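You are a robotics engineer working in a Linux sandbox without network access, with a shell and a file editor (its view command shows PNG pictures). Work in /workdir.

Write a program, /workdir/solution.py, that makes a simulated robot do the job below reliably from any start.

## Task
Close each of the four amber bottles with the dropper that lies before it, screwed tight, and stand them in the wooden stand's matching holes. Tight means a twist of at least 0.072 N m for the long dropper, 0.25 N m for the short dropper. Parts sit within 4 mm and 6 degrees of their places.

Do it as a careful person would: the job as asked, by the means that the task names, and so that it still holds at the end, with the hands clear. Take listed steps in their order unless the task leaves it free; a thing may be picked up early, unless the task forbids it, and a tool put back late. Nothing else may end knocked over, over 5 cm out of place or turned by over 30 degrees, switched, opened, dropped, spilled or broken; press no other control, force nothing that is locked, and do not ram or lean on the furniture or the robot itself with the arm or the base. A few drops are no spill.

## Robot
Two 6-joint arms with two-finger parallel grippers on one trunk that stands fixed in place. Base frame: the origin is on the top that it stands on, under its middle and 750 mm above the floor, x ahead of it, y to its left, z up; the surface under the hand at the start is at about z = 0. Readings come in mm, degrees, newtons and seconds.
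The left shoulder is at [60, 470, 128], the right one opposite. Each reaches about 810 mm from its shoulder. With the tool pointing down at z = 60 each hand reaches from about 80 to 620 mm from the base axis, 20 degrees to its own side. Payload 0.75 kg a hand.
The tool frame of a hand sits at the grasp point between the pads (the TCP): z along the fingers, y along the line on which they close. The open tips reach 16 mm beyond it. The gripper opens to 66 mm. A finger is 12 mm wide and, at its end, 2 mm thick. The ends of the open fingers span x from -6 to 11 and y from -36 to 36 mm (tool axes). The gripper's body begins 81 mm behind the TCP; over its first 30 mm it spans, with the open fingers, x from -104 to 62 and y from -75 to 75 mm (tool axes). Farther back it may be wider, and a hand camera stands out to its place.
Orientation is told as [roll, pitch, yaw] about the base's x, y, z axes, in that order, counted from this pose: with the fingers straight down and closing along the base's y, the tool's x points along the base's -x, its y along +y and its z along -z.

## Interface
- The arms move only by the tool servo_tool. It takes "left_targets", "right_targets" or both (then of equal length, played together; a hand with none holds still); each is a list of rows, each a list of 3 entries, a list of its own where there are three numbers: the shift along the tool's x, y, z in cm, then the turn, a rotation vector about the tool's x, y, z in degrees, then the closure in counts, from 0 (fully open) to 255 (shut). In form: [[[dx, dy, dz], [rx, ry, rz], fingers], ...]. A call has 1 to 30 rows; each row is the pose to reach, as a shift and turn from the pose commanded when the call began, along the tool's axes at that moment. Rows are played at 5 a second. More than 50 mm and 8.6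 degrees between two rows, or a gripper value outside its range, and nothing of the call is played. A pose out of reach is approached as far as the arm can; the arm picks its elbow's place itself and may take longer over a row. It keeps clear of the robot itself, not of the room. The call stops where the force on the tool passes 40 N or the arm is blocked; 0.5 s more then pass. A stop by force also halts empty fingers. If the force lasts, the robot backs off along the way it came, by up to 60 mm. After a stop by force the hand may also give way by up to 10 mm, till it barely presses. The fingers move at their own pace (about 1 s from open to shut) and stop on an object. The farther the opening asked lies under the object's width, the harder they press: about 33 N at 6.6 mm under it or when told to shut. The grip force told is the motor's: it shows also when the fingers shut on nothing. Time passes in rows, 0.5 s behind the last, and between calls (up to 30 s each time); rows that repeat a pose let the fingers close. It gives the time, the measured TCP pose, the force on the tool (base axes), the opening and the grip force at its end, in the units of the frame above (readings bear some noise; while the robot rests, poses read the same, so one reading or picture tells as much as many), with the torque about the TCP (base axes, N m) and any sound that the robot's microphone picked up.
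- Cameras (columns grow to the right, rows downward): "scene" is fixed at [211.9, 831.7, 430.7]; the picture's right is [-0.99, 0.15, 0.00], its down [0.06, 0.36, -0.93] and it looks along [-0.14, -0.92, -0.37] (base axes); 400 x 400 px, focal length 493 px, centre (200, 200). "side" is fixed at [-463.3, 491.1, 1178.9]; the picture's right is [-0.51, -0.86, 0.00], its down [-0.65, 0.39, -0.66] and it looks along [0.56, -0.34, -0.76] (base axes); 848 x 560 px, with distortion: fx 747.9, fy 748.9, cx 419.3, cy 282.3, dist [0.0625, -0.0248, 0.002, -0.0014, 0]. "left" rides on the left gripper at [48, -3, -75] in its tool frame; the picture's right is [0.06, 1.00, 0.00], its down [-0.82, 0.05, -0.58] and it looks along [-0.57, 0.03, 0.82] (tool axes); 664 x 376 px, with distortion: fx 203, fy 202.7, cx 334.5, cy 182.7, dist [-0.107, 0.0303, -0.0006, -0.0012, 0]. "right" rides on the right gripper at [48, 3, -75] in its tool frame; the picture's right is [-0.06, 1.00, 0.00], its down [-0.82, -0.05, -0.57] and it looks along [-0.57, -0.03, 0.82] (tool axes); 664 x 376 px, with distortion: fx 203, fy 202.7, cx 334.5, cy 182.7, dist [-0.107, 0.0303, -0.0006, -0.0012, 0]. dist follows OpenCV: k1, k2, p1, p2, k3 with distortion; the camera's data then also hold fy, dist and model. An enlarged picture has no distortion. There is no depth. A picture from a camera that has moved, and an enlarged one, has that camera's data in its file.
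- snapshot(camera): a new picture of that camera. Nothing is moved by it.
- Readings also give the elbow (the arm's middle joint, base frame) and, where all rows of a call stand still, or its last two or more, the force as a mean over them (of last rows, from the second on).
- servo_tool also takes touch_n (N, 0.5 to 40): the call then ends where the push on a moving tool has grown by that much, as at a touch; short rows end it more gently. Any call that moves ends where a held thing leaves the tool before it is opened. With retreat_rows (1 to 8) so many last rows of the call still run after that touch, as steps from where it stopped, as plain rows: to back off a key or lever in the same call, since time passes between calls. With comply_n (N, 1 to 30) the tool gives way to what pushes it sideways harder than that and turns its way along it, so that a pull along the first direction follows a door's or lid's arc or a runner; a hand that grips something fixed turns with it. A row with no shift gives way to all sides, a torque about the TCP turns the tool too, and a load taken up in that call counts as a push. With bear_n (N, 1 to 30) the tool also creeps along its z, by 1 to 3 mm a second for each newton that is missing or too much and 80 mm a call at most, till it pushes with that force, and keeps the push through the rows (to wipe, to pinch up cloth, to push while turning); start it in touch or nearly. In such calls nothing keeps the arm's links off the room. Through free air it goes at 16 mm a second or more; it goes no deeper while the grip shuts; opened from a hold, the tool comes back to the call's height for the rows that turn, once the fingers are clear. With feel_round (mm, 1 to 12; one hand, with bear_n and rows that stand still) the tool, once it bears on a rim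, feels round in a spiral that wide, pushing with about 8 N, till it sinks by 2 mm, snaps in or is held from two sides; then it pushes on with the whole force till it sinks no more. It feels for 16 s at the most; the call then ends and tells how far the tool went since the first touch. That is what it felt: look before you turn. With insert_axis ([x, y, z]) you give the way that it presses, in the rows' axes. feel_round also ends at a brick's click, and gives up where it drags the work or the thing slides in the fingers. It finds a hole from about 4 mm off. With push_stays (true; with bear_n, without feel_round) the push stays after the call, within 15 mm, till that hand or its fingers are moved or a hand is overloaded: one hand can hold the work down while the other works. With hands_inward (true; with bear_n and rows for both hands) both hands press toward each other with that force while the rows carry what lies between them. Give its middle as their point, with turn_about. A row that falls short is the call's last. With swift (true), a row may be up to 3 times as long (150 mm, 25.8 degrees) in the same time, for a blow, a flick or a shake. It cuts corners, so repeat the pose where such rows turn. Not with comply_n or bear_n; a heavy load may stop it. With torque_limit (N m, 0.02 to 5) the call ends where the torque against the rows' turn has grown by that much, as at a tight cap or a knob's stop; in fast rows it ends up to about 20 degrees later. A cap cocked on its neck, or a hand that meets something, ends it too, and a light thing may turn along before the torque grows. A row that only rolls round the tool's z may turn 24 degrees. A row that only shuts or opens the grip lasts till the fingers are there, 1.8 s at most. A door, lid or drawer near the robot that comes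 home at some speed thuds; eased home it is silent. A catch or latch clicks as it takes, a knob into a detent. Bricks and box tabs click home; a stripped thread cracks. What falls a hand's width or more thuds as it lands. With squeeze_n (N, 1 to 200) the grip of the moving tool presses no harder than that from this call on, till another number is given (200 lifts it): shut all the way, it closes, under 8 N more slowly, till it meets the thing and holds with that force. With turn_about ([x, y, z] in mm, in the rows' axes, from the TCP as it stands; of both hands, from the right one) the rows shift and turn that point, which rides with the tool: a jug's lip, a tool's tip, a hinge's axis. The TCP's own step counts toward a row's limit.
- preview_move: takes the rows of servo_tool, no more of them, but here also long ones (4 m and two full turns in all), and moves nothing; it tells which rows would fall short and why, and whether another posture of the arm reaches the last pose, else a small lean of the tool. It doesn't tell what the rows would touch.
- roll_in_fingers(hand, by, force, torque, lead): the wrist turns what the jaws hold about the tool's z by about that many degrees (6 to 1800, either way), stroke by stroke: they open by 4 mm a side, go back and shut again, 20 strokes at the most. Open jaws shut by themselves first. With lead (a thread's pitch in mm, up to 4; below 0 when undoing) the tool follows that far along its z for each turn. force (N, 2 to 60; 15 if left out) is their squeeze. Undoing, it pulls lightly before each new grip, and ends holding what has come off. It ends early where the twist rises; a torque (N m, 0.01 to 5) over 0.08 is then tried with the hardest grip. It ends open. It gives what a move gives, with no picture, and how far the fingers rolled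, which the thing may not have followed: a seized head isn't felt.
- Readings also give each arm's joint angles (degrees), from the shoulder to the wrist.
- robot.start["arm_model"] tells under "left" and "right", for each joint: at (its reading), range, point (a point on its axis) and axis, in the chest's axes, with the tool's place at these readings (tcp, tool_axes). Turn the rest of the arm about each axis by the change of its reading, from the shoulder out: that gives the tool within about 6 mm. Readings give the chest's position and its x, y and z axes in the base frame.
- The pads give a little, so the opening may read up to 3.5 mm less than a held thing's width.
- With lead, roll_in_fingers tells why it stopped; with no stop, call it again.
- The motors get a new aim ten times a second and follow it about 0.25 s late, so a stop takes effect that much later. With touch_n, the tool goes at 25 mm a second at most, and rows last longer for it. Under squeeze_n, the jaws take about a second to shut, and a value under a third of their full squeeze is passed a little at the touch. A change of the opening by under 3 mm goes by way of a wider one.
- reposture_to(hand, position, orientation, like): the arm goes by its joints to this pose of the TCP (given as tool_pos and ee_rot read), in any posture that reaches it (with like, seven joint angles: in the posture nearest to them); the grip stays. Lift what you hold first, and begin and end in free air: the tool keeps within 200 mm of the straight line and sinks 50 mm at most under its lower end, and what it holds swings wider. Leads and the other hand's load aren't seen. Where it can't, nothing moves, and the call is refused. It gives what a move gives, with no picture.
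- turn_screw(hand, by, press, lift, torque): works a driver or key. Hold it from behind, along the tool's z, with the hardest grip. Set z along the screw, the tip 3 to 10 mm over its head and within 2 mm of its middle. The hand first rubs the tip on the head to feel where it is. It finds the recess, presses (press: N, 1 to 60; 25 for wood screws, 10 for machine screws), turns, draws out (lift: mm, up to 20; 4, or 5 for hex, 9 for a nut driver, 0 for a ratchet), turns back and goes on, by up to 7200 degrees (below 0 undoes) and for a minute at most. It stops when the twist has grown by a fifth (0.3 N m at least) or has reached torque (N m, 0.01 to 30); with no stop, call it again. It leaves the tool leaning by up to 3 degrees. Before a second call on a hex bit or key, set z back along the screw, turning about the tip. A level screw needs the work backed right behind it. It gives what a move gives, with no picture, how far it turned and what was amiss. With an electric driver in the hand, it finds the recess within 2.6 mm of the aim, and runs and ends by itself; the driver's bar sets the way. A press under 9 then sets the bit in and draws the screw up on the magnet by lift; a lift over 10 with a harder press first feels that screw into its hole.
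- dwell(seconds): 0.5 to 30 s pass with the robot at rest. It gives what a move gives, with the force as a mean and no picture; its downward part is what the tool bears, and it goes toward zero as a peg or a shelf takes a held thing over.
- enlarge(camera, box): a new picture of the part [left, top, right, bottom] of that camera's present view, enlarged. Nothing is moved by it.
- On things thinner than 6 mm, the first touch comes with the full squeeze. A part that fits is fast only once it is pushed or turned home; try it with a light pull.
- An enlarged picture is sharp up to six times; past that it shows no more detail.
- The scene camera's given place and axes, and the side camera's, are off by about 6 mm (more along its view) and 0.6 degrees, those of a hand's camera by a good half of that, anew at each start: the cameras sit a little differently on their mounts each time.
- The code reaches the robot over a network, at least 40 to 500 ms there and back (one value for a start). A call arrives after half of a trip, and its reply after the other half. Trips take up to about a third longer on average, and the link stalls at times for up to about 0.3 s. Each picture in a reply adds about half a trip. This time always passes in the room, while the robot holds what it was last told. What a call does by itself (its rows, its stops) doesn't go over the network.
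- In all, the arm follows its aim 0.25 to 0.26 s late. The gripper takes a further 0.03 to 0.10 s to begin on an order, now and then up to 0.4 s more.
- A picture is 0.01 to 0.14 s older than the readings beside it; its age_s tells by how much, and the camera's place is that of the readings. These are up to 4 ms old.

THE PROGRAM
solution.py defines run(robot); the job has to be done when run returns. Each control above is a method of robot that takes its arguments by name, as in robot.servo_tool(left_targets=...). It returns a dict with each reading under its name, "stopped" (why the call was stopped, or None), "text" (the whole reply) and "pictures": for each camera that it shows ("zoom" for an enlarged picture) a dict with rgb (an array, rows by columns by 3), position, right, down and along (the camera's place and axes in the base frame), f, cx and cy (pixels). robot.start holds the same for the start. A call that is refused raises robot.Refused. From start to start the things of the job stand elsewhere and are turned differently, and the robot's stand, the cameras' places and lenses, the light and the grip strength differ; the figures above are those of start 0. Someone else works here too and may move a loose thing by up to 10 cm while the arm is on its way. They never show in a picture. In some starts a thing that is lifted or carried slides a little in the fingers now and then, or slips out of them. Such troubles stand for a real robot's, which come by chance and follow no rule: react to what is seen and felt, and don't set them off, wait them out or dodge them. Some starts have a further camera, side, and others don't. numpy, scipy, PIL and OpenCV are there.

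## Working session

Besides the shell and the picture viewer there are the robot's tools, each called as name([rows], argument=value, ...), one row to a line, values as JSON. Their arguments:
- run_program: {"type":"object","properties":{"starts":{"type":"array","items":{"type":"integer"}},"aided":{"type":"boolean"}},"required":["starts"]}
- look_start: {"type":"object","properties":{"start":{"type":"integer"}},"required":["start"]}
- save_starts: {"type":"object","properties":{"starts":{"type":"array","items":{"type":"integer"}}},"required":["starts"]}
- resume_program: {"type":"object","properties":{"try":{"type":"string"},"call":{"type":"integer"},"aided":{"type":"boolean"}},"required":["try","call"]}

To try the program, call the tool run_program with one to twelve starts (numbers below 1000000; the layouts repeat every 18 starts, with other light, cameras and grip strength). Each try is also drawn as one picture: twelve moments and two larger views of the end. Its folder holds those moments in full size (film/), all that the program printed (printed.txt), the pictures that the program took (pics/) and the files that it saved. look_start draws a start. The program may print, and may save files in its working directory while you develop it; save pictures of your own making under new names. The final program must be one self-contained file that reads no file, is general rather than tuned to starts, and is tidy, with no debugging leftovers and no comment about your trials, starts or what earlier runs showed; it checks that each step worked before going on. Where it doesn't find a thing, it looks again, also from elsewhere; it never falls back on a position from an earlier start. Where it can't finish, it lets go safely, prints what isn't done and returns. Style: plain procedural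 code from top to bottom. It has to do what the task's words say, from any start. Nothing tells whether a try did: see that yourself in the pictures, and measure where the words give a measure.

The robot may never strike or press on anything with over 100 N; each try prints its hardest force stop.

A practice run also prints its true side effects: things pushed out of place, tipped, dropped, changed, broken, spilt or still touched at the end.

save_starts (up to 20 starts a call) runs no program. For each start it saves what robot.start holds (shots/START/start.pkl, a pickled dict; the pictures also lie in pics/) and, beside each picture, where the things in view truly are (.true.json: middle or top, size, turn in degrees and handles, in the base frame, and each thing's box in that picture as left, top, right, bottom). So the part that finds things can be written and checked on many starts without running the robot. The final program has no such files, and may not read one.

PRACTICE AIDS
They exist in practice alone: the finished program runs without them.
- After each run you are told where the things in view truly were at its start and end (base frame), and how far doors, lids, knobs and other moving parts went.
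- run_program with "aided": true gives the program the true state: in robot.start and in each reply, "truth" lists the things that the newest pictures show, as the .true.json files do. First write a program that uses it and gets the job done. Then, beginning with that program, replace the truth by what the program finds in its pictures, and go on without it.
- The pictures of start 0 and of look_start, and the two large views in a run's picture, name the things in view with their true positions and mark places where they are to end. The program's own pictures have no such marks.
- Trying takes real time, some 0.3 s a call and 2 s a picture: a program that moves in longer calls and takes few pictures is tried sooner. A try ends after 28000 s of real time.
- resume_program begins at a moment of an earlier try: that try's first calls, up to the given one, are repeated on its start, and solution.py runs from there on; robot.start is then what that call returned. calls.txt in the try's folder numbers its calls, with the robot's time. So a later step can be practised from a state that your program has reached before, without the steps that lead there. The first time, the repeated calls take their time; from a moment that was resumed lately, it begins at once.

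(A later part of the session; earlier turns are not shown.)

run_program(starts=[550,551,553,554,555,556,557,558,559,570])

```text
start 550: the program ran to its end; ended at 1186 s after 709 calls; force stops 0; side effects: none; picture: runs/034_start550/film.png
truly, at the start (base frame, mm): large dropper bottle middle [132.0, 72.0, 56.0], turned -143.0 degrees; slim dropper bottle middle [216.0, 175.0, 29.0], turned 126.0 degrees; squat dropper bottle middle [265.0, 3.0, 28.0], turned 32.0 degrees; squat dropper bottle middle [403.0, 15.0, 28.0], turned 51.0 degrees; long dropper middle [187.0, 250.0, 8.0], turned -77.0 degrees; short dropper middle [330.0, 274.0, 10.0], turned -135.0 degrees; short dropper middle [384.0, 153.0, 10.0], turned -127.0 degrees; short dropper middle [355.0, 58.0, 10.0], turned -68.0 degrees; perfume cap middle [513.0, 234.0, 159.0], turned -82.0 degrees; perfume bottle middle [513.0, 234.0, 111.0], turned -82.0 degrees; deodorant cap middle [509.0, 58.0, 100.0], turned -94.0 degrees; organiser lid middle [543.0, 218.0, 121.0], turned to -0.0 degrees (shut 0.0, open 67.0); roll-on deodorant middle [509.0, 58.0, 57.0], turned -94.0 degrees; swivel mirror middle [596.0, 219.0, 239.0], turned to 124.1 degrees (shut 0.0, open 180.0); organiser top drawer middle [546.0, 219.0, 80.0], slid to 0.0 (shut 0.0, open 140.0); wooden bottle stand middle [400.0, -310.0, 12.0], turned -90.0 degrees
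truly, at the end (base frame, mm): large dropper bottle middle [403.0, -234.0, 62.0], turned -132.0 degrees; slim dropper bottle middle [404.0, -286.0, 35.0], turned 122.0 degrees; squat dropper bottle middle [404.0, -386.0, 34.0], turned 56.0 degrees; squat dropper bottle middle [404.0, -337.0, 34.0], turned 22.0 degrees; long dropper middle [403.0, -234.0, 79.0], turned -57.0 degrees; short dropper middle [404.0, -286.0, 52.0], turned -46.0 degrees; short dropper middle [404.0, -337.0, 51.0], turned -57.0 degrees; short dropper middle [404.0, -386.0, 51.0], turned 136.0 degrees; glass stirring rod middle [265.0, -450.0, 3.0], turned -82.0 degrees; small beaker middle [400.0, -500.0, 34.0], turned -60.0 degrees; wooden bottle stand middle [403.0, -310.0, 12.0], turned -90.0 degrees; oil pump middle [561.0, -470.0, 183.0], slid to -0.0 (shut 0.0, open 15.0); perfume cap middle [513.0, 234.0, 159.0], turned -82.0 degrees; perfume bottle middle [513.0, 234.0, 111.0], turned -82.0 degrees; organiser lid middle [543.0, 218.0, 121.0], turned to -0.0 degrees (shut 0.0, open 67.0); jojoba pump bottle middle [575.0, -470.0, 80.0], turned -90.0 degrees
truly, parts that move: organiser lid turns from 0 (shut) to 67 (open) degrees: -0 at the start, -0 to -0 on the way, -0 at the end; swivel mirror turns from 0 (shut) to 180 (open) degrees: 124.1 at the start, 124.1 to 124.1 on the way, 124.1 at the end; organiser top drawer slides from 0 (shut) to 140 (open) mm: 0 at the start, 0 to 0 on the way, 0 at the end; oil pump slides from 0 (shut) to 15 (open) mm: -0 at the start, -0 to -0 on the way, -0 at the end; organiser bottom drawer slides from 0 (shut) to 140 (open) mm: 0 at the start, 0 to 0 on the way, 0 at the end

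start 551: the program ran to its end; ended at 1185 s after 723 calls; force stops 0; side effects: none; picture: runs/034_start551/film.png
truly, at the start (base frame, mm): large dropper bottle middle [347.0, 448.0, 56.0], turned -30.0 degrees; slim dropper bottle middle [214.0, 166.0, 29.0], turned 76.0 degrees; squat dropper bottle middle [403.0, 116.0, 28.0], turned 146.0 degrees; squat dropper bottle middle [164.0, 174.0, 28.0], turned -2.0 degrees; long dropper middle [296.0, 398.0, 8.0], turned -124.0 degrees; short dropper middle [360.0, 251.0, 10.0], turned -139.0 degrees; short dropper middle [312.0, 166.0, 10.0], turned -98.0 degrees; short dropper middle [328.0, 8.0, 10.0], turned -79.0 degrees; deodorant cap middle [509.0, 58.0, 100.0], turned -94.0 degrees; roll-on deodorant middle [509.0, 58.0, 57.0], turned -94.0 degrees; perfume cap middle [513.0, 234.0, 159.0], turned -82.0 degrees; perfume bottle middle [513.0, 234.0, 111.0], turned -82.0 degrees; organiser lid middle [543.0, 218.0, 121.0], turned to -0.0 degrees (shut 0.0, open 67.0); swivel mirror middle [596.0, 219.0, 239.0], turned to 124.1 degrees (shut 0.0, open 180.0); organiser top drawer middle [546.0, 219.0, 80.0], slid to 0.0 (shut 0.0, open 140.0); make-up organiser middle [555.0, 218.0, 129.0], turned -90.0 degrees
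truly, at the end (base frame, mm): large dropper bottle middle [402.0, -235.0, 62.0], turned -83.0 degrees; slim dropper bottle middle [403.0, -286.0, 35.0], turned 52.0 degrees; squat dropper bottle middle [403.0, -386.0, 34.0], turned 119.0 degrees; squat dropper bottle middle [403.0, -336.0, 34.0], turned 12.0 degrees; long dropper middle [402.0, -235.0, 79.0], turned -53.0 degrees; short dropper middle [403.0, -286.0, 52.0], turned -35.0 degrees; short dropper middle [403.0, -336.0, 51.0], turned -54.0 degrees; short dropper middle [403.0, -386.0, 51.0], turned -53.0 degrees; glass stirring rod middle [265.0, -450.0, 3.0], turned -82.0 degrees; small beaker middle [400.0, -500.0, 34.0], turned -60.0 degrees; wooden bottle stand middle [402.0, -310.0, 12.0], turned -90.0 degrees; perfume cap middle [513.0, 234.0, 159.0], turned -82.0 degrees; oil pump middle [561.0, -470.0, 183.0], slid to -0.0 (shut 0.0, open 15.0); perfume bottle middle [513.0, 234.0, 111.0], turned -82.0 degrees; organiser lid middle [543.0, 218.0, 121.0], turned to -0.0 degrees (shut 0.0, open 67.0); jojoba pump bottle middle [575.0, -470.0, 80.0], turned -90.0 degrees
truly, parts that move: organiser lid turns from 0 (shut) to 67 (open) degrees: -0 at the start, -0 to -0 on the way, -0 at the end; swivel mirror turns from 0 (shut) to 180 (open) degrees: 124.1 at the start, 124.1 to 124.1 on the way, 124.1 at the end; organiser top drawer slides from 0 (shut) to 140 (open) mm: 0 at the start, 0 to 0 on the way, 0 at the end; organiser bottom drawer slides from 0 (shut) to 140 (open) mm: 0 at the start, 0 to 0 on the way, 0 at the end; oil pump slides from 0 (shut) to 15 (open) mm: -0 at the start, -0 to -0 on the way, -0 at the end

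start 553: the program ran to its end; ended at 1362 s after 793 calls; force stops 0; side effects: none; picture: runs/034_start553/film.png
truly, at the start (base frame, mm): large dropper bottle middle [185.0, 246.0, 56.0], turned 177.0 degrees; slim dropper bottle middle [352.0, 447.0, 29.0], turned 161.0 degrees; squat dropper bottle middle [304.0, -90.0, 28.0], turned 112.0 degrees; squat dropper bottle middle [412.0, -29.0, 28.0], turned -124.0 degrees; long dropper middle [248.0, 365.0, 8.0], turned -82.0 degrees; short dropper middle [285.0, 256.0, 10.0], turned -156.0 degrees; short dropper middle [197.0, 55.0, 10.0], turned -82.0 degrees; short dropper middle [332.0, 30.0, 10.0], turned -89.0 degrees; perfume cap middle [513.0, 234.0, 159.0], turned -82.0 degrees; perfume bottle middle [513.0, 234.0, 111.0], turned -82.0 degrees; organiser lid middle [543.0, 218.0, 121.0], turned to -0.0 degrees (shut 0.0, open 67.0); organiser top drawer middle [546.0, 219.0, 80.0], slid to 0.0 (shut 0.0, open 140.0); swivel mirror middle [596.0, 219.0, 239.0], turned to 124.1 degrees (shut 0.0, open 180.0); deodorant cap middle [509.0, 58.0, 100.0], turned -94.0 degrees; make-up organiser middle [555.0, 218.0, 129.0], turned -90.0 degrees; organiser bottom drawer middle [545.0, 219.0, 23.0], slid to 0.0 (shut 0.0, open 140.0)
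truly, at the end (base frame, mm): large dropper bottle middle [401.0, -233.0, 62.0], turned 179.0 degrees; slim dropper bottle middle [402.0, -285.0, 35.0], turned 138.0 degrees; squat dropper bottle middle [402.0, -336.0, 34.0], turned 145.0 degrees; squat dropper bottle middle [402.0, -386.0, 34.0], turned -71.0 degrees; long dropper middle [401.0, -233.0, 79.0], turned -56.0 degrees; short dropper middle [402.0, -285.0, 52.0], turned -43.0 degrees; short dropper middle [402.0, -336.0, 52.0], turned 136.0 degrees; short dropper middle [402.0, -386.0, 51.0], turned 135.0 degrees; glass stirring rod middle [265.0, -450.0, 3.0], turned -82.0 degrees; small beaker middle [400.0, -500.0, 34.0], turned -60.0 degrees; wooden bottle stand middle [401.0, -309.0, 12.0], turned -90.0 degrees; oil pump middle [561.0, -470.0, 183.0], slid to -0.0 (shut 0.0, open 15.0); perfume cap middle [513.0, 234.0, 159.0], turned -82.0 degrees; perfume bottle middle [513.0, 234.0, 111.0], turned -82.0 degrees; organiser lid middle [543.0, 218.0, 121.0], turned to -0.0 degrees (shut 0.0, open 67.0); jojoba pump bottle middle [575.0, -470.0, 80.0], turned -90.0 degrees
truly, parts that move: organiser lid turns from 0 (shut) to 67 (open) degrees: -0 at the start, -0 to -0 on the way, -0 at the end; organiser top drawer slides from 0 (shut) to 140 (open) mm: 0 at the start, 0 to 0 on the way, 0 at the end; swivel mirror turns from 0 (shut) to 180 (open) degrees: 124.1 at the start, 124.1 to 124.1 on the way, 124.1 at the end; organiser bottom drawer slides from 0 (shut) to 140 (open) mm: 0 at the start, 0 to 0 on the way, 0 at the end; oil pump slides from 0 (shut) to 15 (open) mm: -0 at the start, -0 to -0 on the way, -0 at the end
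Trouble: the collar does not go over the neck.

start 554: the program ran to its end; ended at 1546 s after 803 calls; force stops 0; side effects: none; picture: runs/034_start554/film.png
truly, at the start (base frame, mm): large dropper bottle middle [256.0, 440.0, 56.0], turned -116.0 degrees; slim dropper bottle middle [361.0, 2.0, 29.0], turned -122.0 degrees; squat dropper bottle middle [335.0, -59.0, 28.0], turned -51.0 degrees; squat dropper bottle middle [148.0, -60.0, 28.0], turned 157.0 degrees; long dropper middle [229.0, 363.0, 8.0], turned -123.0 degrees; short dropper middle [226.0, 217.0, 10.0], turned -109.0 degrees; short dropper middle [316.0, 121.0, 10.0], turned -106.0 degrees; short dropper middle [255.0, -60.0, 10.0], turned -83.0 degrees; deodorant cap middle [459.0, 58.0, 100.0], turned -94.0 degrees; perfume cap middle [463.0, 234.0, 159.0], turned -82.0 degrees; roll-on deodorant middle [459.0, 58.0, 57.0], turned -94.0 degrees; perfume bottle middle [463.0, 234.0, 111.0], turned -82.0 degrees; swivel mirror middle [546.0, 219.0, 239.0], turned to 124.1 degrees (shut 0.0, open 180.0); organiser lid middle [493.0, 218.0, 121.0], turned to -0.0 degrees (shut 0.0, open 67.0); organiser top drawer middle [496.0, 219.0, 80.0], slid to 0.0 (shut 0.0, open 140.0); make-up organiser middle [505.0, 218.0, 129.0], turned -90.0 degrees
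truly, at the end (base frame, mm): large dropper bottle middle [351.0, -234.0, 62.0], turned -167.0 degrees; slim dropper bottle middle [351.0, -287.0, 35.0], turned -156.0 degrees; squat dropper bottle middle [351.0, -336.0, 34.0], turned -64.0 degrees; squat dropper bottle middle [351.0, -387.0, 34.0], turned 169.0 degrees; long dropper middle [351.0, -234.0, 79.0], turned -54.0 degrees; short dropper middle [351.0, -287.0, 52.0], turned -36.0 degrees; short dropper middle [351.0, -336.0, 52.0], turned -53.0 degrees; short dropper middle [351.0, -387.0, 51.0], turned 139.0 degrees; glass stirring rod middle [215.0, -450.0, 3.0], turned -82.0 degrees; small beaker middle [350.0, -500.0, 34.0], turned -60.0 degrees; oil pump middle [511.0, -470.0, 183.0], slid to -0.0 (shut 0.0, open 15.0); wooden bottle stand middle [350.0, -310.0, 12.0], turned -90.0 degrees; perfume cap middle [463.0, 234.0, 159.0], turned -82.0 degrees; perfume bottle middle [463.0, 234.0, 111.0], turned -82.0 degrees; organiser lid middle [493.0, 218.0, 121.0], turned to -0.0 degrees (shut 0.0, open 67.0); jojoba pump bottle middle [525.0, -470.0, 80.0], turned -90.0 degrees
truly, parts that move: swivel mirror turns from 0 (shut) to 180 (open) degrees: 124.1 at the start, 124.1 to 124.1 on the way, 124.1 at the end; organiser lid turns from 0 (shut) to 67 (open) degrees: -0 at the start, -0 to -0 on the way, -0 at the end; organiser top drawer slides from 0 (shut) to 140 (open) mm: 0 at the start, 0 to 0 on the way, 0 at the end; oil pump slides from 0 (shut) to 15 (open) mm: -0 at the start, -0 to -0 on the way, -0 at the end; organiser bottom drawer slides from 0 (shut) to 140 (open) mm: 0 at the start, 0 to 0 on the way, 0 at the end
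Trouble: the collar does not go over the neck.

start 555: the program ran to its end; ended at 1077 s after 707 calls; force stops 0; side effects: none; picture: runs/034_start555/film.png
truly, at the start (base frame, mm): large dropper bottle middle [222.0, 493.0, 56.0], turned -74.0 degrees; slim dropper bottle middle [148.0, 63.0, 29.0], turned -100.0 degrees; squat dropper bottle middle [252.0, 264.0, 28.0], turned 36.0 degrees; squat dropper bottle middle [288.0, 5.0, 28.0], turned -29.0 degrees; long dropper middle [275.0, 397.0, 8.0], turned -103.0 degrees; short dropper middle [207.0, 172.0, 10.0], turned -85.0 degrees; short dropper middle [353.0, 156.0, 10.0], turned -107.0 degrees; short dropper middle [364.0, -8.0, 10.0], turned -121.0 degrees; oil pump middle [562.0, -470.0, 183.0], slid to -0.0 (shut 0.0, open 15.0); small beaker middle [400.0, -500.0, 34.0], turned -60.0 degrees; jojoba pump bottle middle [575.0, -470.0, 80.0], turned -90.0 degrees; perfume cap middle [513.0, 234.0, 159.0], turned -82.0 degrees; glass stirring rod middle [265.0, -450.0, 3.0], turned -82.0 degrees; wooden bottle stand middle [400.0, -310.0, 12.0], turned -90.0 degrees; small funnel middle [498.0, -603.0, 25.0], turned -50.0 degrees; perfume bottle middle [513.0, 234.0, 111.0], turned -82.0 degrees
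truly, at the end (base frame, mm): large dropper bottle middle [399.0, -235.0, 62.0], turned -139.0 degrees; slim dropper bottle middle [401.0, -286.0, 35.0], turned -79.0 degrees; squat dropper bottle middle [401.0, -336.0, 34.0], turned 30.0 degrees; squat dropper bottle middle [401.0, -386.0, 34.0], turned 2.0 degrees; long dropper middle [399.0, -235.0, 79.0], turned -55.0 degrees; short dropper middle [401.0, -286.0, 52.0], turned -51.0 degrees; short dropper middle [401.0, -336.0, 52.0], turned -40.0 degrees; short dropper middle [401.0, -386.0, 51.0], turned 145.0 degrees; glass stirring rod middle [265.0, -450.0, 3.0], turned -82.0 degrees; small beaker middle [400.0, -500.0, 34.0], turned -60.0 degrees; wooden bottle stand middle [400.0, -310.0, 12.0], turned -90.0 degrees; perfume cap middle [513.0, 234.0, 159.0], turned -82.0 degrees; oil pump middle [562.0, -470.0, 183.0], slid to -0.0 (shut 0.0, open 15.0); perfume bottle middle [513.0, 234.0, 111.0], turned -82.0 degrees; organiser lid middle [543.0, 218.0, 121.0], turned to -0.0 degrees (shut 0.0, open 67.0); swivel mirror middle [596.0, 219.0, 239.0], turned to 124.1 degrees (shut 0.0, open 180.0)
truly, parts that move: oil pump slides from 0 (shut) to 15 (open) mm: -0 at the start, -0 to -0 on the way, -0 at the end; organiser lid turns from 0 (shut) to 67 (open) degrees: -0 at the start, -0 to -0 on the way, -0 at the end; swivel mirror turns from 0 (shut) to 180 (open) degrees: 124.1 at the start, 124.1 to 124.1 on the way, 124.1 at the end; organiser top drawer slides from 0 (shut) to 140 (open) mm: 0 at the start, 0 to 0 on the way, 0 at the end; organiser bottom drawer slides from 0 (shut) to 140 (open) mm: 0 at the start, 0 to 0 on the way, 0 at the end

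start 556: the program ran to its end; ended at 1325 s after 673 calls; force stops 0; side effects: none; picture: runs/034_start556/film.png
truly, at the start (base frame, mm): large dropper bottle middle [198.0, 280.0, 56.0], turned -141.0 degrees; slim dropper bottle middle [297.0, 55.0, 29.0], turned -173.0 degrees; squat dropper bottle middle [303.0, -120.0, 28.0], turned -140.0 degrees; squat dropper bottle middle [110.0, 38.0, 28.0], turned 25.0 degrees; long dropper middle [235.0, 379.0, 8.0], turned -74.0 degrees; short dropper middle [392.0, 241.0, 10.0], turned -128.0 degrees; short dropper middle [198.0, 48.0, 10.0], turned -86.0 degrees; short dropper middle [250.0, -22.0, 10.0], turned -74.0 degrees; deodorant cap middle [509.0, 58.0, 100.0], turned -94.0 degrees; perfume cap middle [513.0, 234.0, 159.0], turned -82.0 degrees; perfume bottle middle [513.0, 234.0, 111.0], turned -82.0 degrees; roll-on deodorant middle [509.0, 58.0, 57.0], turned -94.0 degrees; organiser lid middle [543.0, 218.0, 121.0], turned to -0.0 degrees (shut 0.0, open 67.0); swivel mirror middle [596.0, 219.0, 239.0], turned to 124.1 degrees (shut 0.0, open 180.0); organiser top drawer middle [546.0, 219.0, 80.0], slid to 0.0 (shut 0.0, open 140.0); wooden bottle stand middle [400.0, -310.0, 12.0], turned -90.0 degrees
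truly, at the end (base frame, mm): large dropper bottle middle [403.0, -234.0, 62.0], turned -159.0 degrees; slim dropper bottle middle [403.0, -286.0, 35.0], turned 178.0 degrees; squat dropper bottle middle [403.0, -386.0, 34.0], turned -106.0 degrees; squat dropper bottle middle [403.0, -336.0, 34.0], turned 45.0 degrees; long dropper middle [403.0, -234.0, 79.0], turned -67.0 degrees; short dropper middle [403.0, -286.0, 52.0], turned -55.0 degrees; short dropper middle [403.0, -336.0, 51.0], turned 140.0 degrees; short dropper middle [403.0, -386.0, 51.0], turned 139.0 degrees; glass stirring rod middle [265.0, -450.0, 3.0], turned -82.0 degrees; small beaker middle [400.0, -500.0, 34.0], turned -60.0 degrees; wooden bottle stand middle [402.0, -309.0, 12.0], turned -90.0 degrees; perfume cap middle [513.0, 234.0, 159.0], turned -82.0 degrees; oil pump middle [561.0, -470.0, 183.0], slid to -0.0 (shut 0.0, open 15.0); perfume bottle middle [513.0, 234.0, 111.0], turned -82.0 degrees; organiser lid middle [543.0, 218.0, 121.0], turned to -0.0 degrees (shut 0.0, open 67.0); kitchen scale middle [315.0, -690.0, 9.0], turned -90.0 degrees
truly, parts that move: organiser lid turns from 0 (shut) to 67 (open) degrees: -0 at the start, -0 to -0 on the way, -0 at the end; swivel mirror turns from 0 (shut) to 180 (open) degrees: 124.1 at the start, 124.1 to 124.1 on the way, 124.1 at the end; organiser top drawer slides from 0 (shut) to 140 (open) mm: 0 at the start, 0 to 0 on the way, 0 at the end; oil pump slides from 0 (shut) to 15 (open) mm: -0 at the start, -0 to -0 on the way, -0 at the end; organiser bottom drawer slides from 0 (shut) to 140 (open) mm: 0 at the start, 0 to 0 on the way, 0 at the end

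start 557: the program ran to its end; ended at 1061 s after 693 calls; force stops 0; side effects: none; picture: runs/034_start557/film.png
truly, at the start (base frame, mm): large dropper bottle middle [421.0, 425.0, 56.0], turned -7.0 degrees; slim dropper bottle middle [207.0, 220.0, 29.0], turned -132.0 degrees; squat dropper bottle middle [88.0, -46.0, 28.0], turned 63.0 degrees; squat dropper bottle middle [311.0, -41.0, 28.0], turned -4.0 degrees; long dropper middle [298.0, 366.0, 8.0], turned -112.0 degrees; short dropper middle [307.0, 201.0, 10.0], turned -132.0 degrees; short dropper middle [161.0, 55.0, 10.0], turned -82.0 degrees; short dropper middle [262.0, 36.0, 10.0], turned -134.0 degrees; deodorant cap middle [459.0, 8.0, 100.0], turned -94.0 degrees; perfume cap middle [463.0, 184.0, 159.0], turned -82.0 degrees; roll-on deodorant middle [459.0, 8.0, 57.0], turned -94.0 degrees; swivel mirror middle [546.0, 169.0, 239.0], turned to 124.1 degrees (shut 0.0, open 180.0); perfume bottle middle [463.0, 184.0, 111.0], turned -82.0 degrees; organiser lid middle [493.0, 168.0, 121.0], turned to -0.0 degrees (shut 0.0, open 67.0); organiser top drawer middle [496.0, 169.0, 80.0], slid to 0.0 (shut 0.0, open 140.0); make-up organiser middle [505.0, 168.0, 129.0], turned -90.0 degrees
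truly, at the end (base frame, mm): large dropper bottle middle [351.0, -285.0, 62.0], turned -60.0 degrees; slim dropper bottle middle [352.0, -337.0, 35.0], turned -130.0 degrees; squat dropper bottle middle [351.0, -388.0, 34.0], turned 84.0 degrees; squat dropper bottle middle [352.0, -437.0, 34.0], turned 27.0 degrees; long dropper middle [351.0, -285.0, 79.0], turned -57.0 degrees; short dropper middle [352.0, -337.0, 52.0], turned -39.0 degrees; short dropper middle [351.0, -388.0, 52.0], turned 139.0 degrees; short dropper middle [352.0, -437.0, 51.0], turned 129.0 degrees; wooden bottle stand middle [351.0, -360.0, 12.0], turned -90.0 degrees; glass stirring rod middle [215.0, -500.0, 3.0], turned -82.0 degrees; small beaker middle [350.0, -550.0, 34.0], turned -60.0 degrees; oil pump middle [511.0, -520.0, 183.0], slid to -0.0 (shut 0.0, open 15.0); perfume cap middle [463.0, 184.0, 159.0], turned -82.0 degrees; perfume bottle middle [463.0, 184.0, 111.0], turned -82.0 degrees; jojoba pump bottle middle [525.0, -520.0, 80.0], turned -90.0 degrees; organiser lid middle [493.0, 168.0, 121.0], turned to -0.0 degrees (shut 0.0, open 67.0)
truly, parts that move: swivel mirror turns from 0 (shut) to 180 (open) degrees: 124.1 at the start, 124.1 to 124.1 on the way, 124.1 at the end; organiser lid turns from 0 (shut) to 67 (open) degrees: -0 at the start, -0 to -0 on the way, -0 at the end; organiser top drawer slides from 0 (shut) to 140 (open) mm: 0 at the start, 0 to 0 on the way, 0 at the end; oil pump slides from 0 (shut) to 15 (open) mm: -0 at the start, -0 to -0 on the way, -0 at the end; organiser bottom drawer slides from 0 (shut) to 140 (open) mm: 0 at the start, 0 to 0 on the way, 0 at the end
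Trouble: the squat bottle is not where it was.

start 558: the program ran to its end; ended at 1132 s after 721 calls; force stops 0; side effects: none; picture: runs/034_start558/film.png
truly, at the start (base frame, mm): large dropper bottle middle [65.0, 204.0, 56.0], turned -177.0 degrees; slim dropper bottle middle [284.0, 280.0, 29.0], turned -142.0 degrees; squat dropper bottle middle [217.0, 357.0, 28.0], turned -135.0 degrees; squat dropper bottle middle [132.0, 9.0, 28.0], turned 111.0 degrees; long dropper middle [172.0, 251.0, 8.0], turned -80.0 degrees; short dropper middle [193.0, 118.0, 10.0], turned -137.0 degrees; short dropper middle [294.0, 105.0, 10.0], turned -108.0 degrees; short dropper middle [183.0, -111.0, 10.0], turned -111.0 degrees; deodorant cap middle [459.0, 8.0, 100.0], turned -94.0 degrees; roll-on deodorant middle [459.0, 8.0, 57.0], turned -94.0 degrees; perfume cap middle [463.0, 184.0, 159.0], turned -82.0 degrees; perfume bottle middle [463.0, 184.0, 111.0], turned -82.0 degrees; organiser lid middle [493.0, 168.0, 121.0], turned to -0.0 degrees (shut 0.0, open 67.0); organiser top drawer middle [496.0, 169.0, 80.0], slid to 0.0 (shut 0.0, open 140.0); swivel mirror middle [546.0, 169.0, 239.0], turned to 124.1 degrees (shut 0.0, open 180.0); make-up organiser middle [505.0, 168.0, 129.0], turned -90.0 degrees
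truly, at the end (base frame, mm): large dropper bottle middle [351.0, -285.0, 62.0], turned -131.0 degrees; slim dropper bottle middle [351.0, -336.0, 35.0], turned -40.0 degrees; squat dropper bottle middle [350.0, -386.0, 34.0], turned -143.0 degrees; squat dropper bottle middle [350.0, -436.0, 34.0], turned 115.0 degrees; long dropper middle [351.0, -285.0, 79.0], turned -38.0 degrees; short dropper middle [351.0, -336.0, 52.0], turned -26.0 degrees; short dropper middle [350.0, -386.0, 52.0], turned -28.0 degrees; short dropper middle [350.0, -436.0, 51.0], turned 134.0 degrees; wooden bottle stand middle [350.0, -360.0, 12.0], turned -90.0 degrees; glass stirring rod middle [215.0, -500.0, 3.0], turned -82.0 degrees; small beaker middle [350.0, -550.0, 34.0], turned -60.0 degrees; oil pump middle [511.0, -520.0, 183.0], slid to -0.0 (shut 0.0, open 15.0); perfume cap middle [463.0, 184.0, 159.0], turned -82.0 degrees; perfume bottle middle [463.0, 184.0, 111.0], turned -82.0 degrees; jojoba pump bottle middle [525.0, -520.0, 80.0], turned -90.0 degrees; organiser lid middle [493.0, 168.0, 121.0], turned to -0.0 degrees (shut 0.0, open 67.0)
truly, parts that move: organiser lid turns from 0 (shut) to 67 (open) degrees: -0 at the start, -0 to -0 on the way, -0 at the end; organiser top drawer slides from 0 (shut) to 140 (open) mm: 0 at the start, 0 to 0 on the way, 0 at the end; swivel mirror turns from 0 (shut) to 180 (open) degrees: 124.1 at the start, 124.1 to 124.1 on the way, 124.1 at the end; oil pump slides from 0 (shut) to 15 (open) mm: -0 at the start, -0 to -0 on the way, -0 at the end; organiser bottom drawer slides from 0 (shut) to 140 (open) mm: 0 at the start, 0 to 0 on the way, 0 at the end

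start 559: the program ran to its end; ended at 1346 s after 768 calls; force stops 0; side effects: none; picture: runs/034_start559/film.png
truly, at the start (base frame, mm): large dropper bottle middle [98.0, 310.0, 56.0], turned -158.0 degrees; slim dropper bottle middle [266.0, 245.0, 29.0], turned 87.0 degrees; squat dropper bottle middle [406.0, 10.0, 28.0], turned 168.0 degrees; squat dropper bottle middle [245.0, -72.0, 28.0], turned 147.0 degrees; long dropper middle [220.0, 323.0, 8.0], turned -116.0 degrees; short dropper middle [380.0, 272.0, 10.0], turned -136.0 degrees; short dropper middle [362.0, 186.0, 10.0], turned -106.0 degrees; short dropper middle [284.0, -4.0, 10.0], turned -105.0 degrees; oil pump middle [562.0, -420.0, 183.0], slid to -0.0 (shut 0.0, open 15.0); small beaker middle [400.0, -450.0, 34.0], turned -60.0 degrees; small funnel middle [498.0, -553.0, 25.0], turned -50.0 degrees; perfume cap middle [513.0, 284.0, 159.0], turned -82.0 degrees; jojoba pump bottle middle [575.0, -420.0, 80.0], turned -90.0 degrees; glass stirring rod middle [265.0, -400.0, 3.0], turned -82.0 degrees; perfume bottle middle [513.0, 284.0, 111.0], turned -82.0 degrees; kitchen scale middle [315.0, -640.0, 9.0], turned -90.0 degrees
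truly, at the end (base frame, mm): large dropper bottle middle [401.0, -184.0, 62.0], turned -149.0 degrees; slim dropper bottle middle [401.0, -235.0, 35.0], turned 60.0 degrees; squat dropper bottle middle [402.0, -285.0, 34.0], turned 132.0 degrees; squat dropper bottle middle [402.0, -336.0, 34.0], turned 164.0 degrees; long dropper middle [401.0, -184.0, 79.0], turned -70.0 degrees; short dropper middle [401.0, -235.0, 52.0], turned -64.0 degrees; short dropper middle [402.0, -285.0, 52.0], turned -53.0 degrees; short dropper middle [402.0, -336.0, 51.0], turned 129.0 degrees; glass stirring rod middle [265.0, -400.0, 3.0], turned -82.0 degrees; small beaker middle [400.0, -450.0, 34.0], turned -60.0 degrees; perfume cap middle [513.0, 284.0, 159.0], turned -82.0 degrees; oil pump middle [562.0, -420.0, 183.0], slid to -0.0 (shut 0.0, open 15.0); wooden bottle stand middle [401.0, -259.0, 12.0], turned -90.0 degrees; perfume bottle middle [513.0, 284.0, 111.0], turned -82.0 degrees; organiser lid middle [543.0, 268.0, 121.0], turned to -0.0 degrees (shut 0.0, open 67.0); kitchen scale middle [315.0, -640.0, 9.0], turned -90.0 degrees
truly, parts that move: oil pump slides from 0 (shut) to 15 (open) mm: -0 at the start, -0 to -0 on the way, -0 at the end; organiser lid turns from 0 (shut) to 67 (open) degrees: -0 at the start, -0 to -0 on the way, -0 at the end; swivel mirror turns from 0 (shut) to 180 (open) degrees: 124.1 at the start, 124.1 to 124.1 on the way, 124.1 at the end; kitchen scale tare button slides from 0 (shut) to 2 (open) mm: -0 at the start, -0 to -0 on the way, -0 at the end; organiser top drawer slides from 0 (shut) to 140 (open) mm: 0 at the start, 0 to 0 on the way, 0 at the end; organiser bottom drawer slides from 0 (shut) to 140 (open) mm: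 0 at the start, 0 to 0 on the way, 0 at the end
Trouble: the squat bottle is not where it was.

start 570: the program ran to its end; ended at 1409 s after 765 calls; force stops 0; side effects: none; picture: runs/034_start570/film.png
truly, at the start (base frame, mm): large dropper bottle middle [212.0, 327.0, 56.0], turned -178.0 degrees; slim dropper bottle middle [179.0, 419.0, 29.0], turned 70.0 degrees; squat dropper bottle middle [216.0, 228.0, 28.0], turned -150.0 degrees; squat dropper bottle middle [145.0, 50.0, 28.0], turned 175.0 degrees; long dropper middle [285.0, 408.0, 8.0], turned -96.0 degrees; short dropper middle [290.0, 330.0, 10.0], turned -121.0 degrees; short dropper middle [292.0, 208.0, 10.0], turned -111.0 degrees; short dropper middle [246.0, 38.0, 10.0], turned -73.0 degrees; oil pump middle [512.0, -420.0, 183.0], slid to -0.0 (shut 0.0, open 15.0); small beaker middle [350.0, -450.0, 34.0], turned -60.0 degrees; jojoba pump bottle middle [525.0, -420.0, 80.0], turned -90.0 degrees; small funnel middle [448.0, -553.0, 25.0], turned -50.0 degrees; large beaker middle [540.0, -585.0, 48.0], turned 110.0 degrees; glass stirring rod middle [215.0, -400.0, 3.0], turned -82.0 degrees; wooden bottle stand middle [350.0, -260.0, 12.0], turned -90.0 degrees; kitchen scale middle [265.0, -640.0, 9.0], turned -90.0 degrees
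truly, at the end (base frame, mm): large dropper bottle middle [352.0, -184.0, 62.0], turned 155.0 degrees; slim dropper bottle middle [351.0, -238.0, 35.0], turned 36.0 degrees; squat dropper bottle middle [351.0, -286.0, 34.0], turned -158.0 degrees; squat dropper bottle middle [351.0, -336.0, 34.0], turned -172.0 degrees; long dropper middle [352.0, -184.0, 79.0], turned -59.0 degrees; short dropper middle [351.0, -238.0, 52.0], turned -59.0 degrees; short dropper middle [351.0, -286.0, 51.0], turned -60.0 degrees; short dropper middle [351.0, -336.0, 51.0], turned 131.0 degrees; small beaker middle [350.0, -450.0, 34.0], turned -60.0 degrees; glass stirring rod middle [215.0, -400.0, 3.0], turned -82.0 degrees; perfume cap middle [463.0, 284.0, 159.0], turned -82.0 degrees; oil pump middle [512.0, -420.0, 183.0], slid to -0.0 (shut 0.0, open 15.0); perfume bottle middle [463.0, 284.0, 111.0], turned -82.0 degrees; wooden bottle stand middle [351.0, -260.0, 12.0], turned -90.0 degrees; organiser lid middle [493.0, 268.0, 121.0], turned to -0.0 degrees (shut 0.0, open 67.0); swivel mirror middle [546.0, 269.0, 239.0], turned to 124.1 degrees (shut 0.0, open 180.0)
truly, parts that move: oil pump slides from 0 (shut) to 15 (open) mm: -0 at the start, -0 to -0 on the way, -0 at the end; organiser lid turns from 0 (shut) to 67 (open) degrees: -0 at the start, -0 to -0 on the way, -0 at the end; swivel mirror turns from 0 (shut) to 180 (open) degrees: 124.1 at the start, 124.1 to 124.1 on the way, 124.1 at the end; organiser top drawer slides from 0 (shut) to 140 (open) mm: 0 at the start, 0 to 0 on the way, 0 at the end; organiser bottom drawer slides from 0 (shut) to 140 (open) mm: 0 at the start, 0 to 0 on the way, 0 at the end
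```

View /workdir/runs/034_start570/film.png

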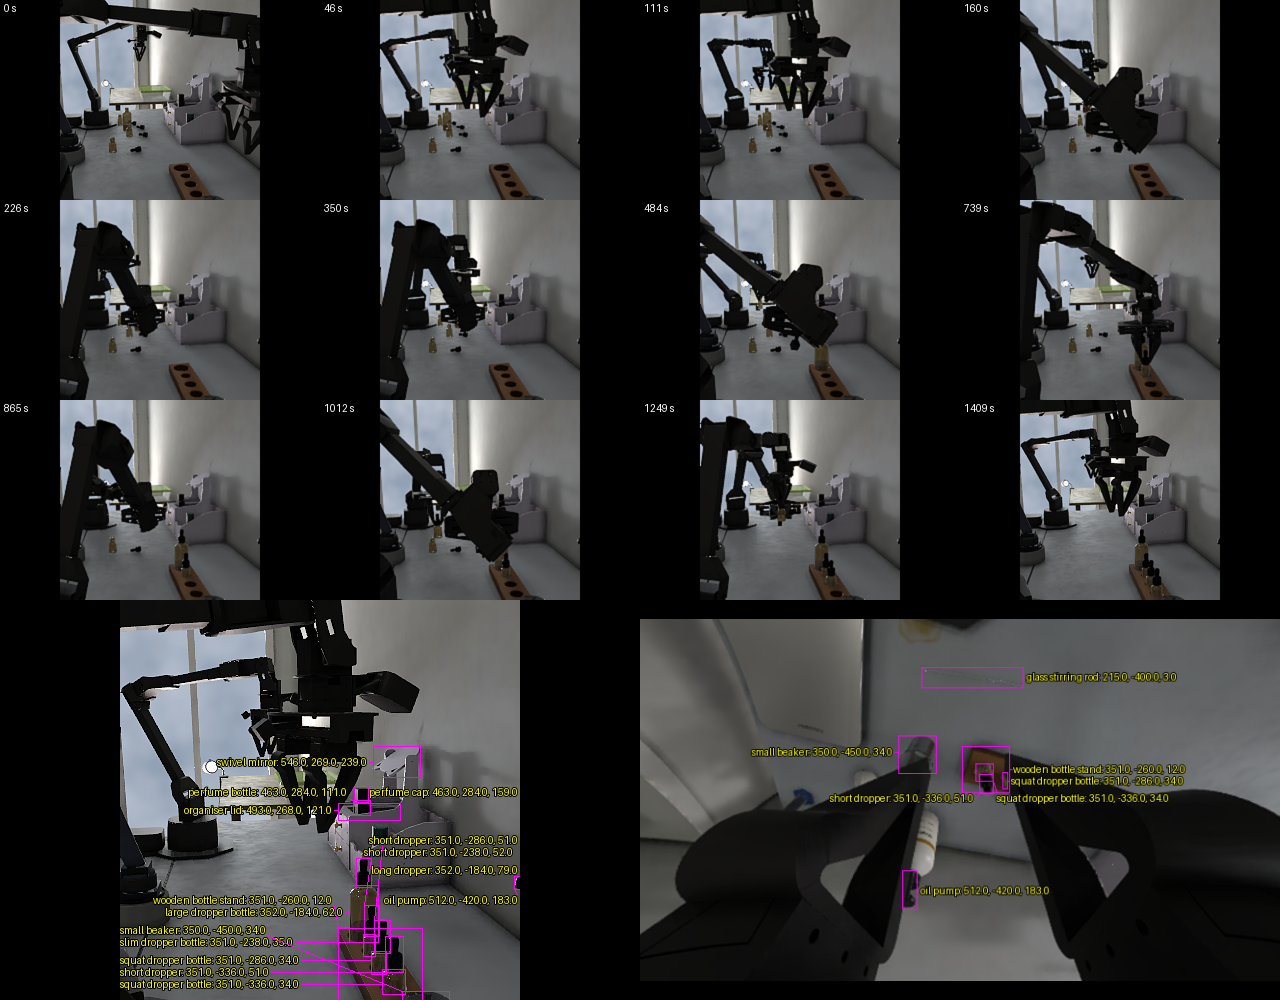

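```bash
cd /workdir && cmp solution.py dev/sol_033.py && cmp solution.py runs/034_start570/solution.py && echo "final = tried version"; for d in runs/033_start* runs/034_start*; do [ -s $d/printed.txt ] && echo "$d: $(tr '\n' ' ' < $d/printed.txt)"; done
```

```text
final = tried version
runs/033_start542: Trouble: the squat bottle is not where it was. 
runs/033_start546: Trouble: the left hand lost the large bottle. Trouble: the right hand lost the large bottle. 
runs/033_start549: Trouble: the right hand lost the large bottle. 
runs/034_start553: Trouble: the collar does not go over the neck. 
runs/034_start554: Trouble: the collar does not go over the neck. 
runs/034_start557: Trouble: the squat bottle is not where it was. 
runs/034_start559: Trouble: the squat bottle is not where it was. 
```

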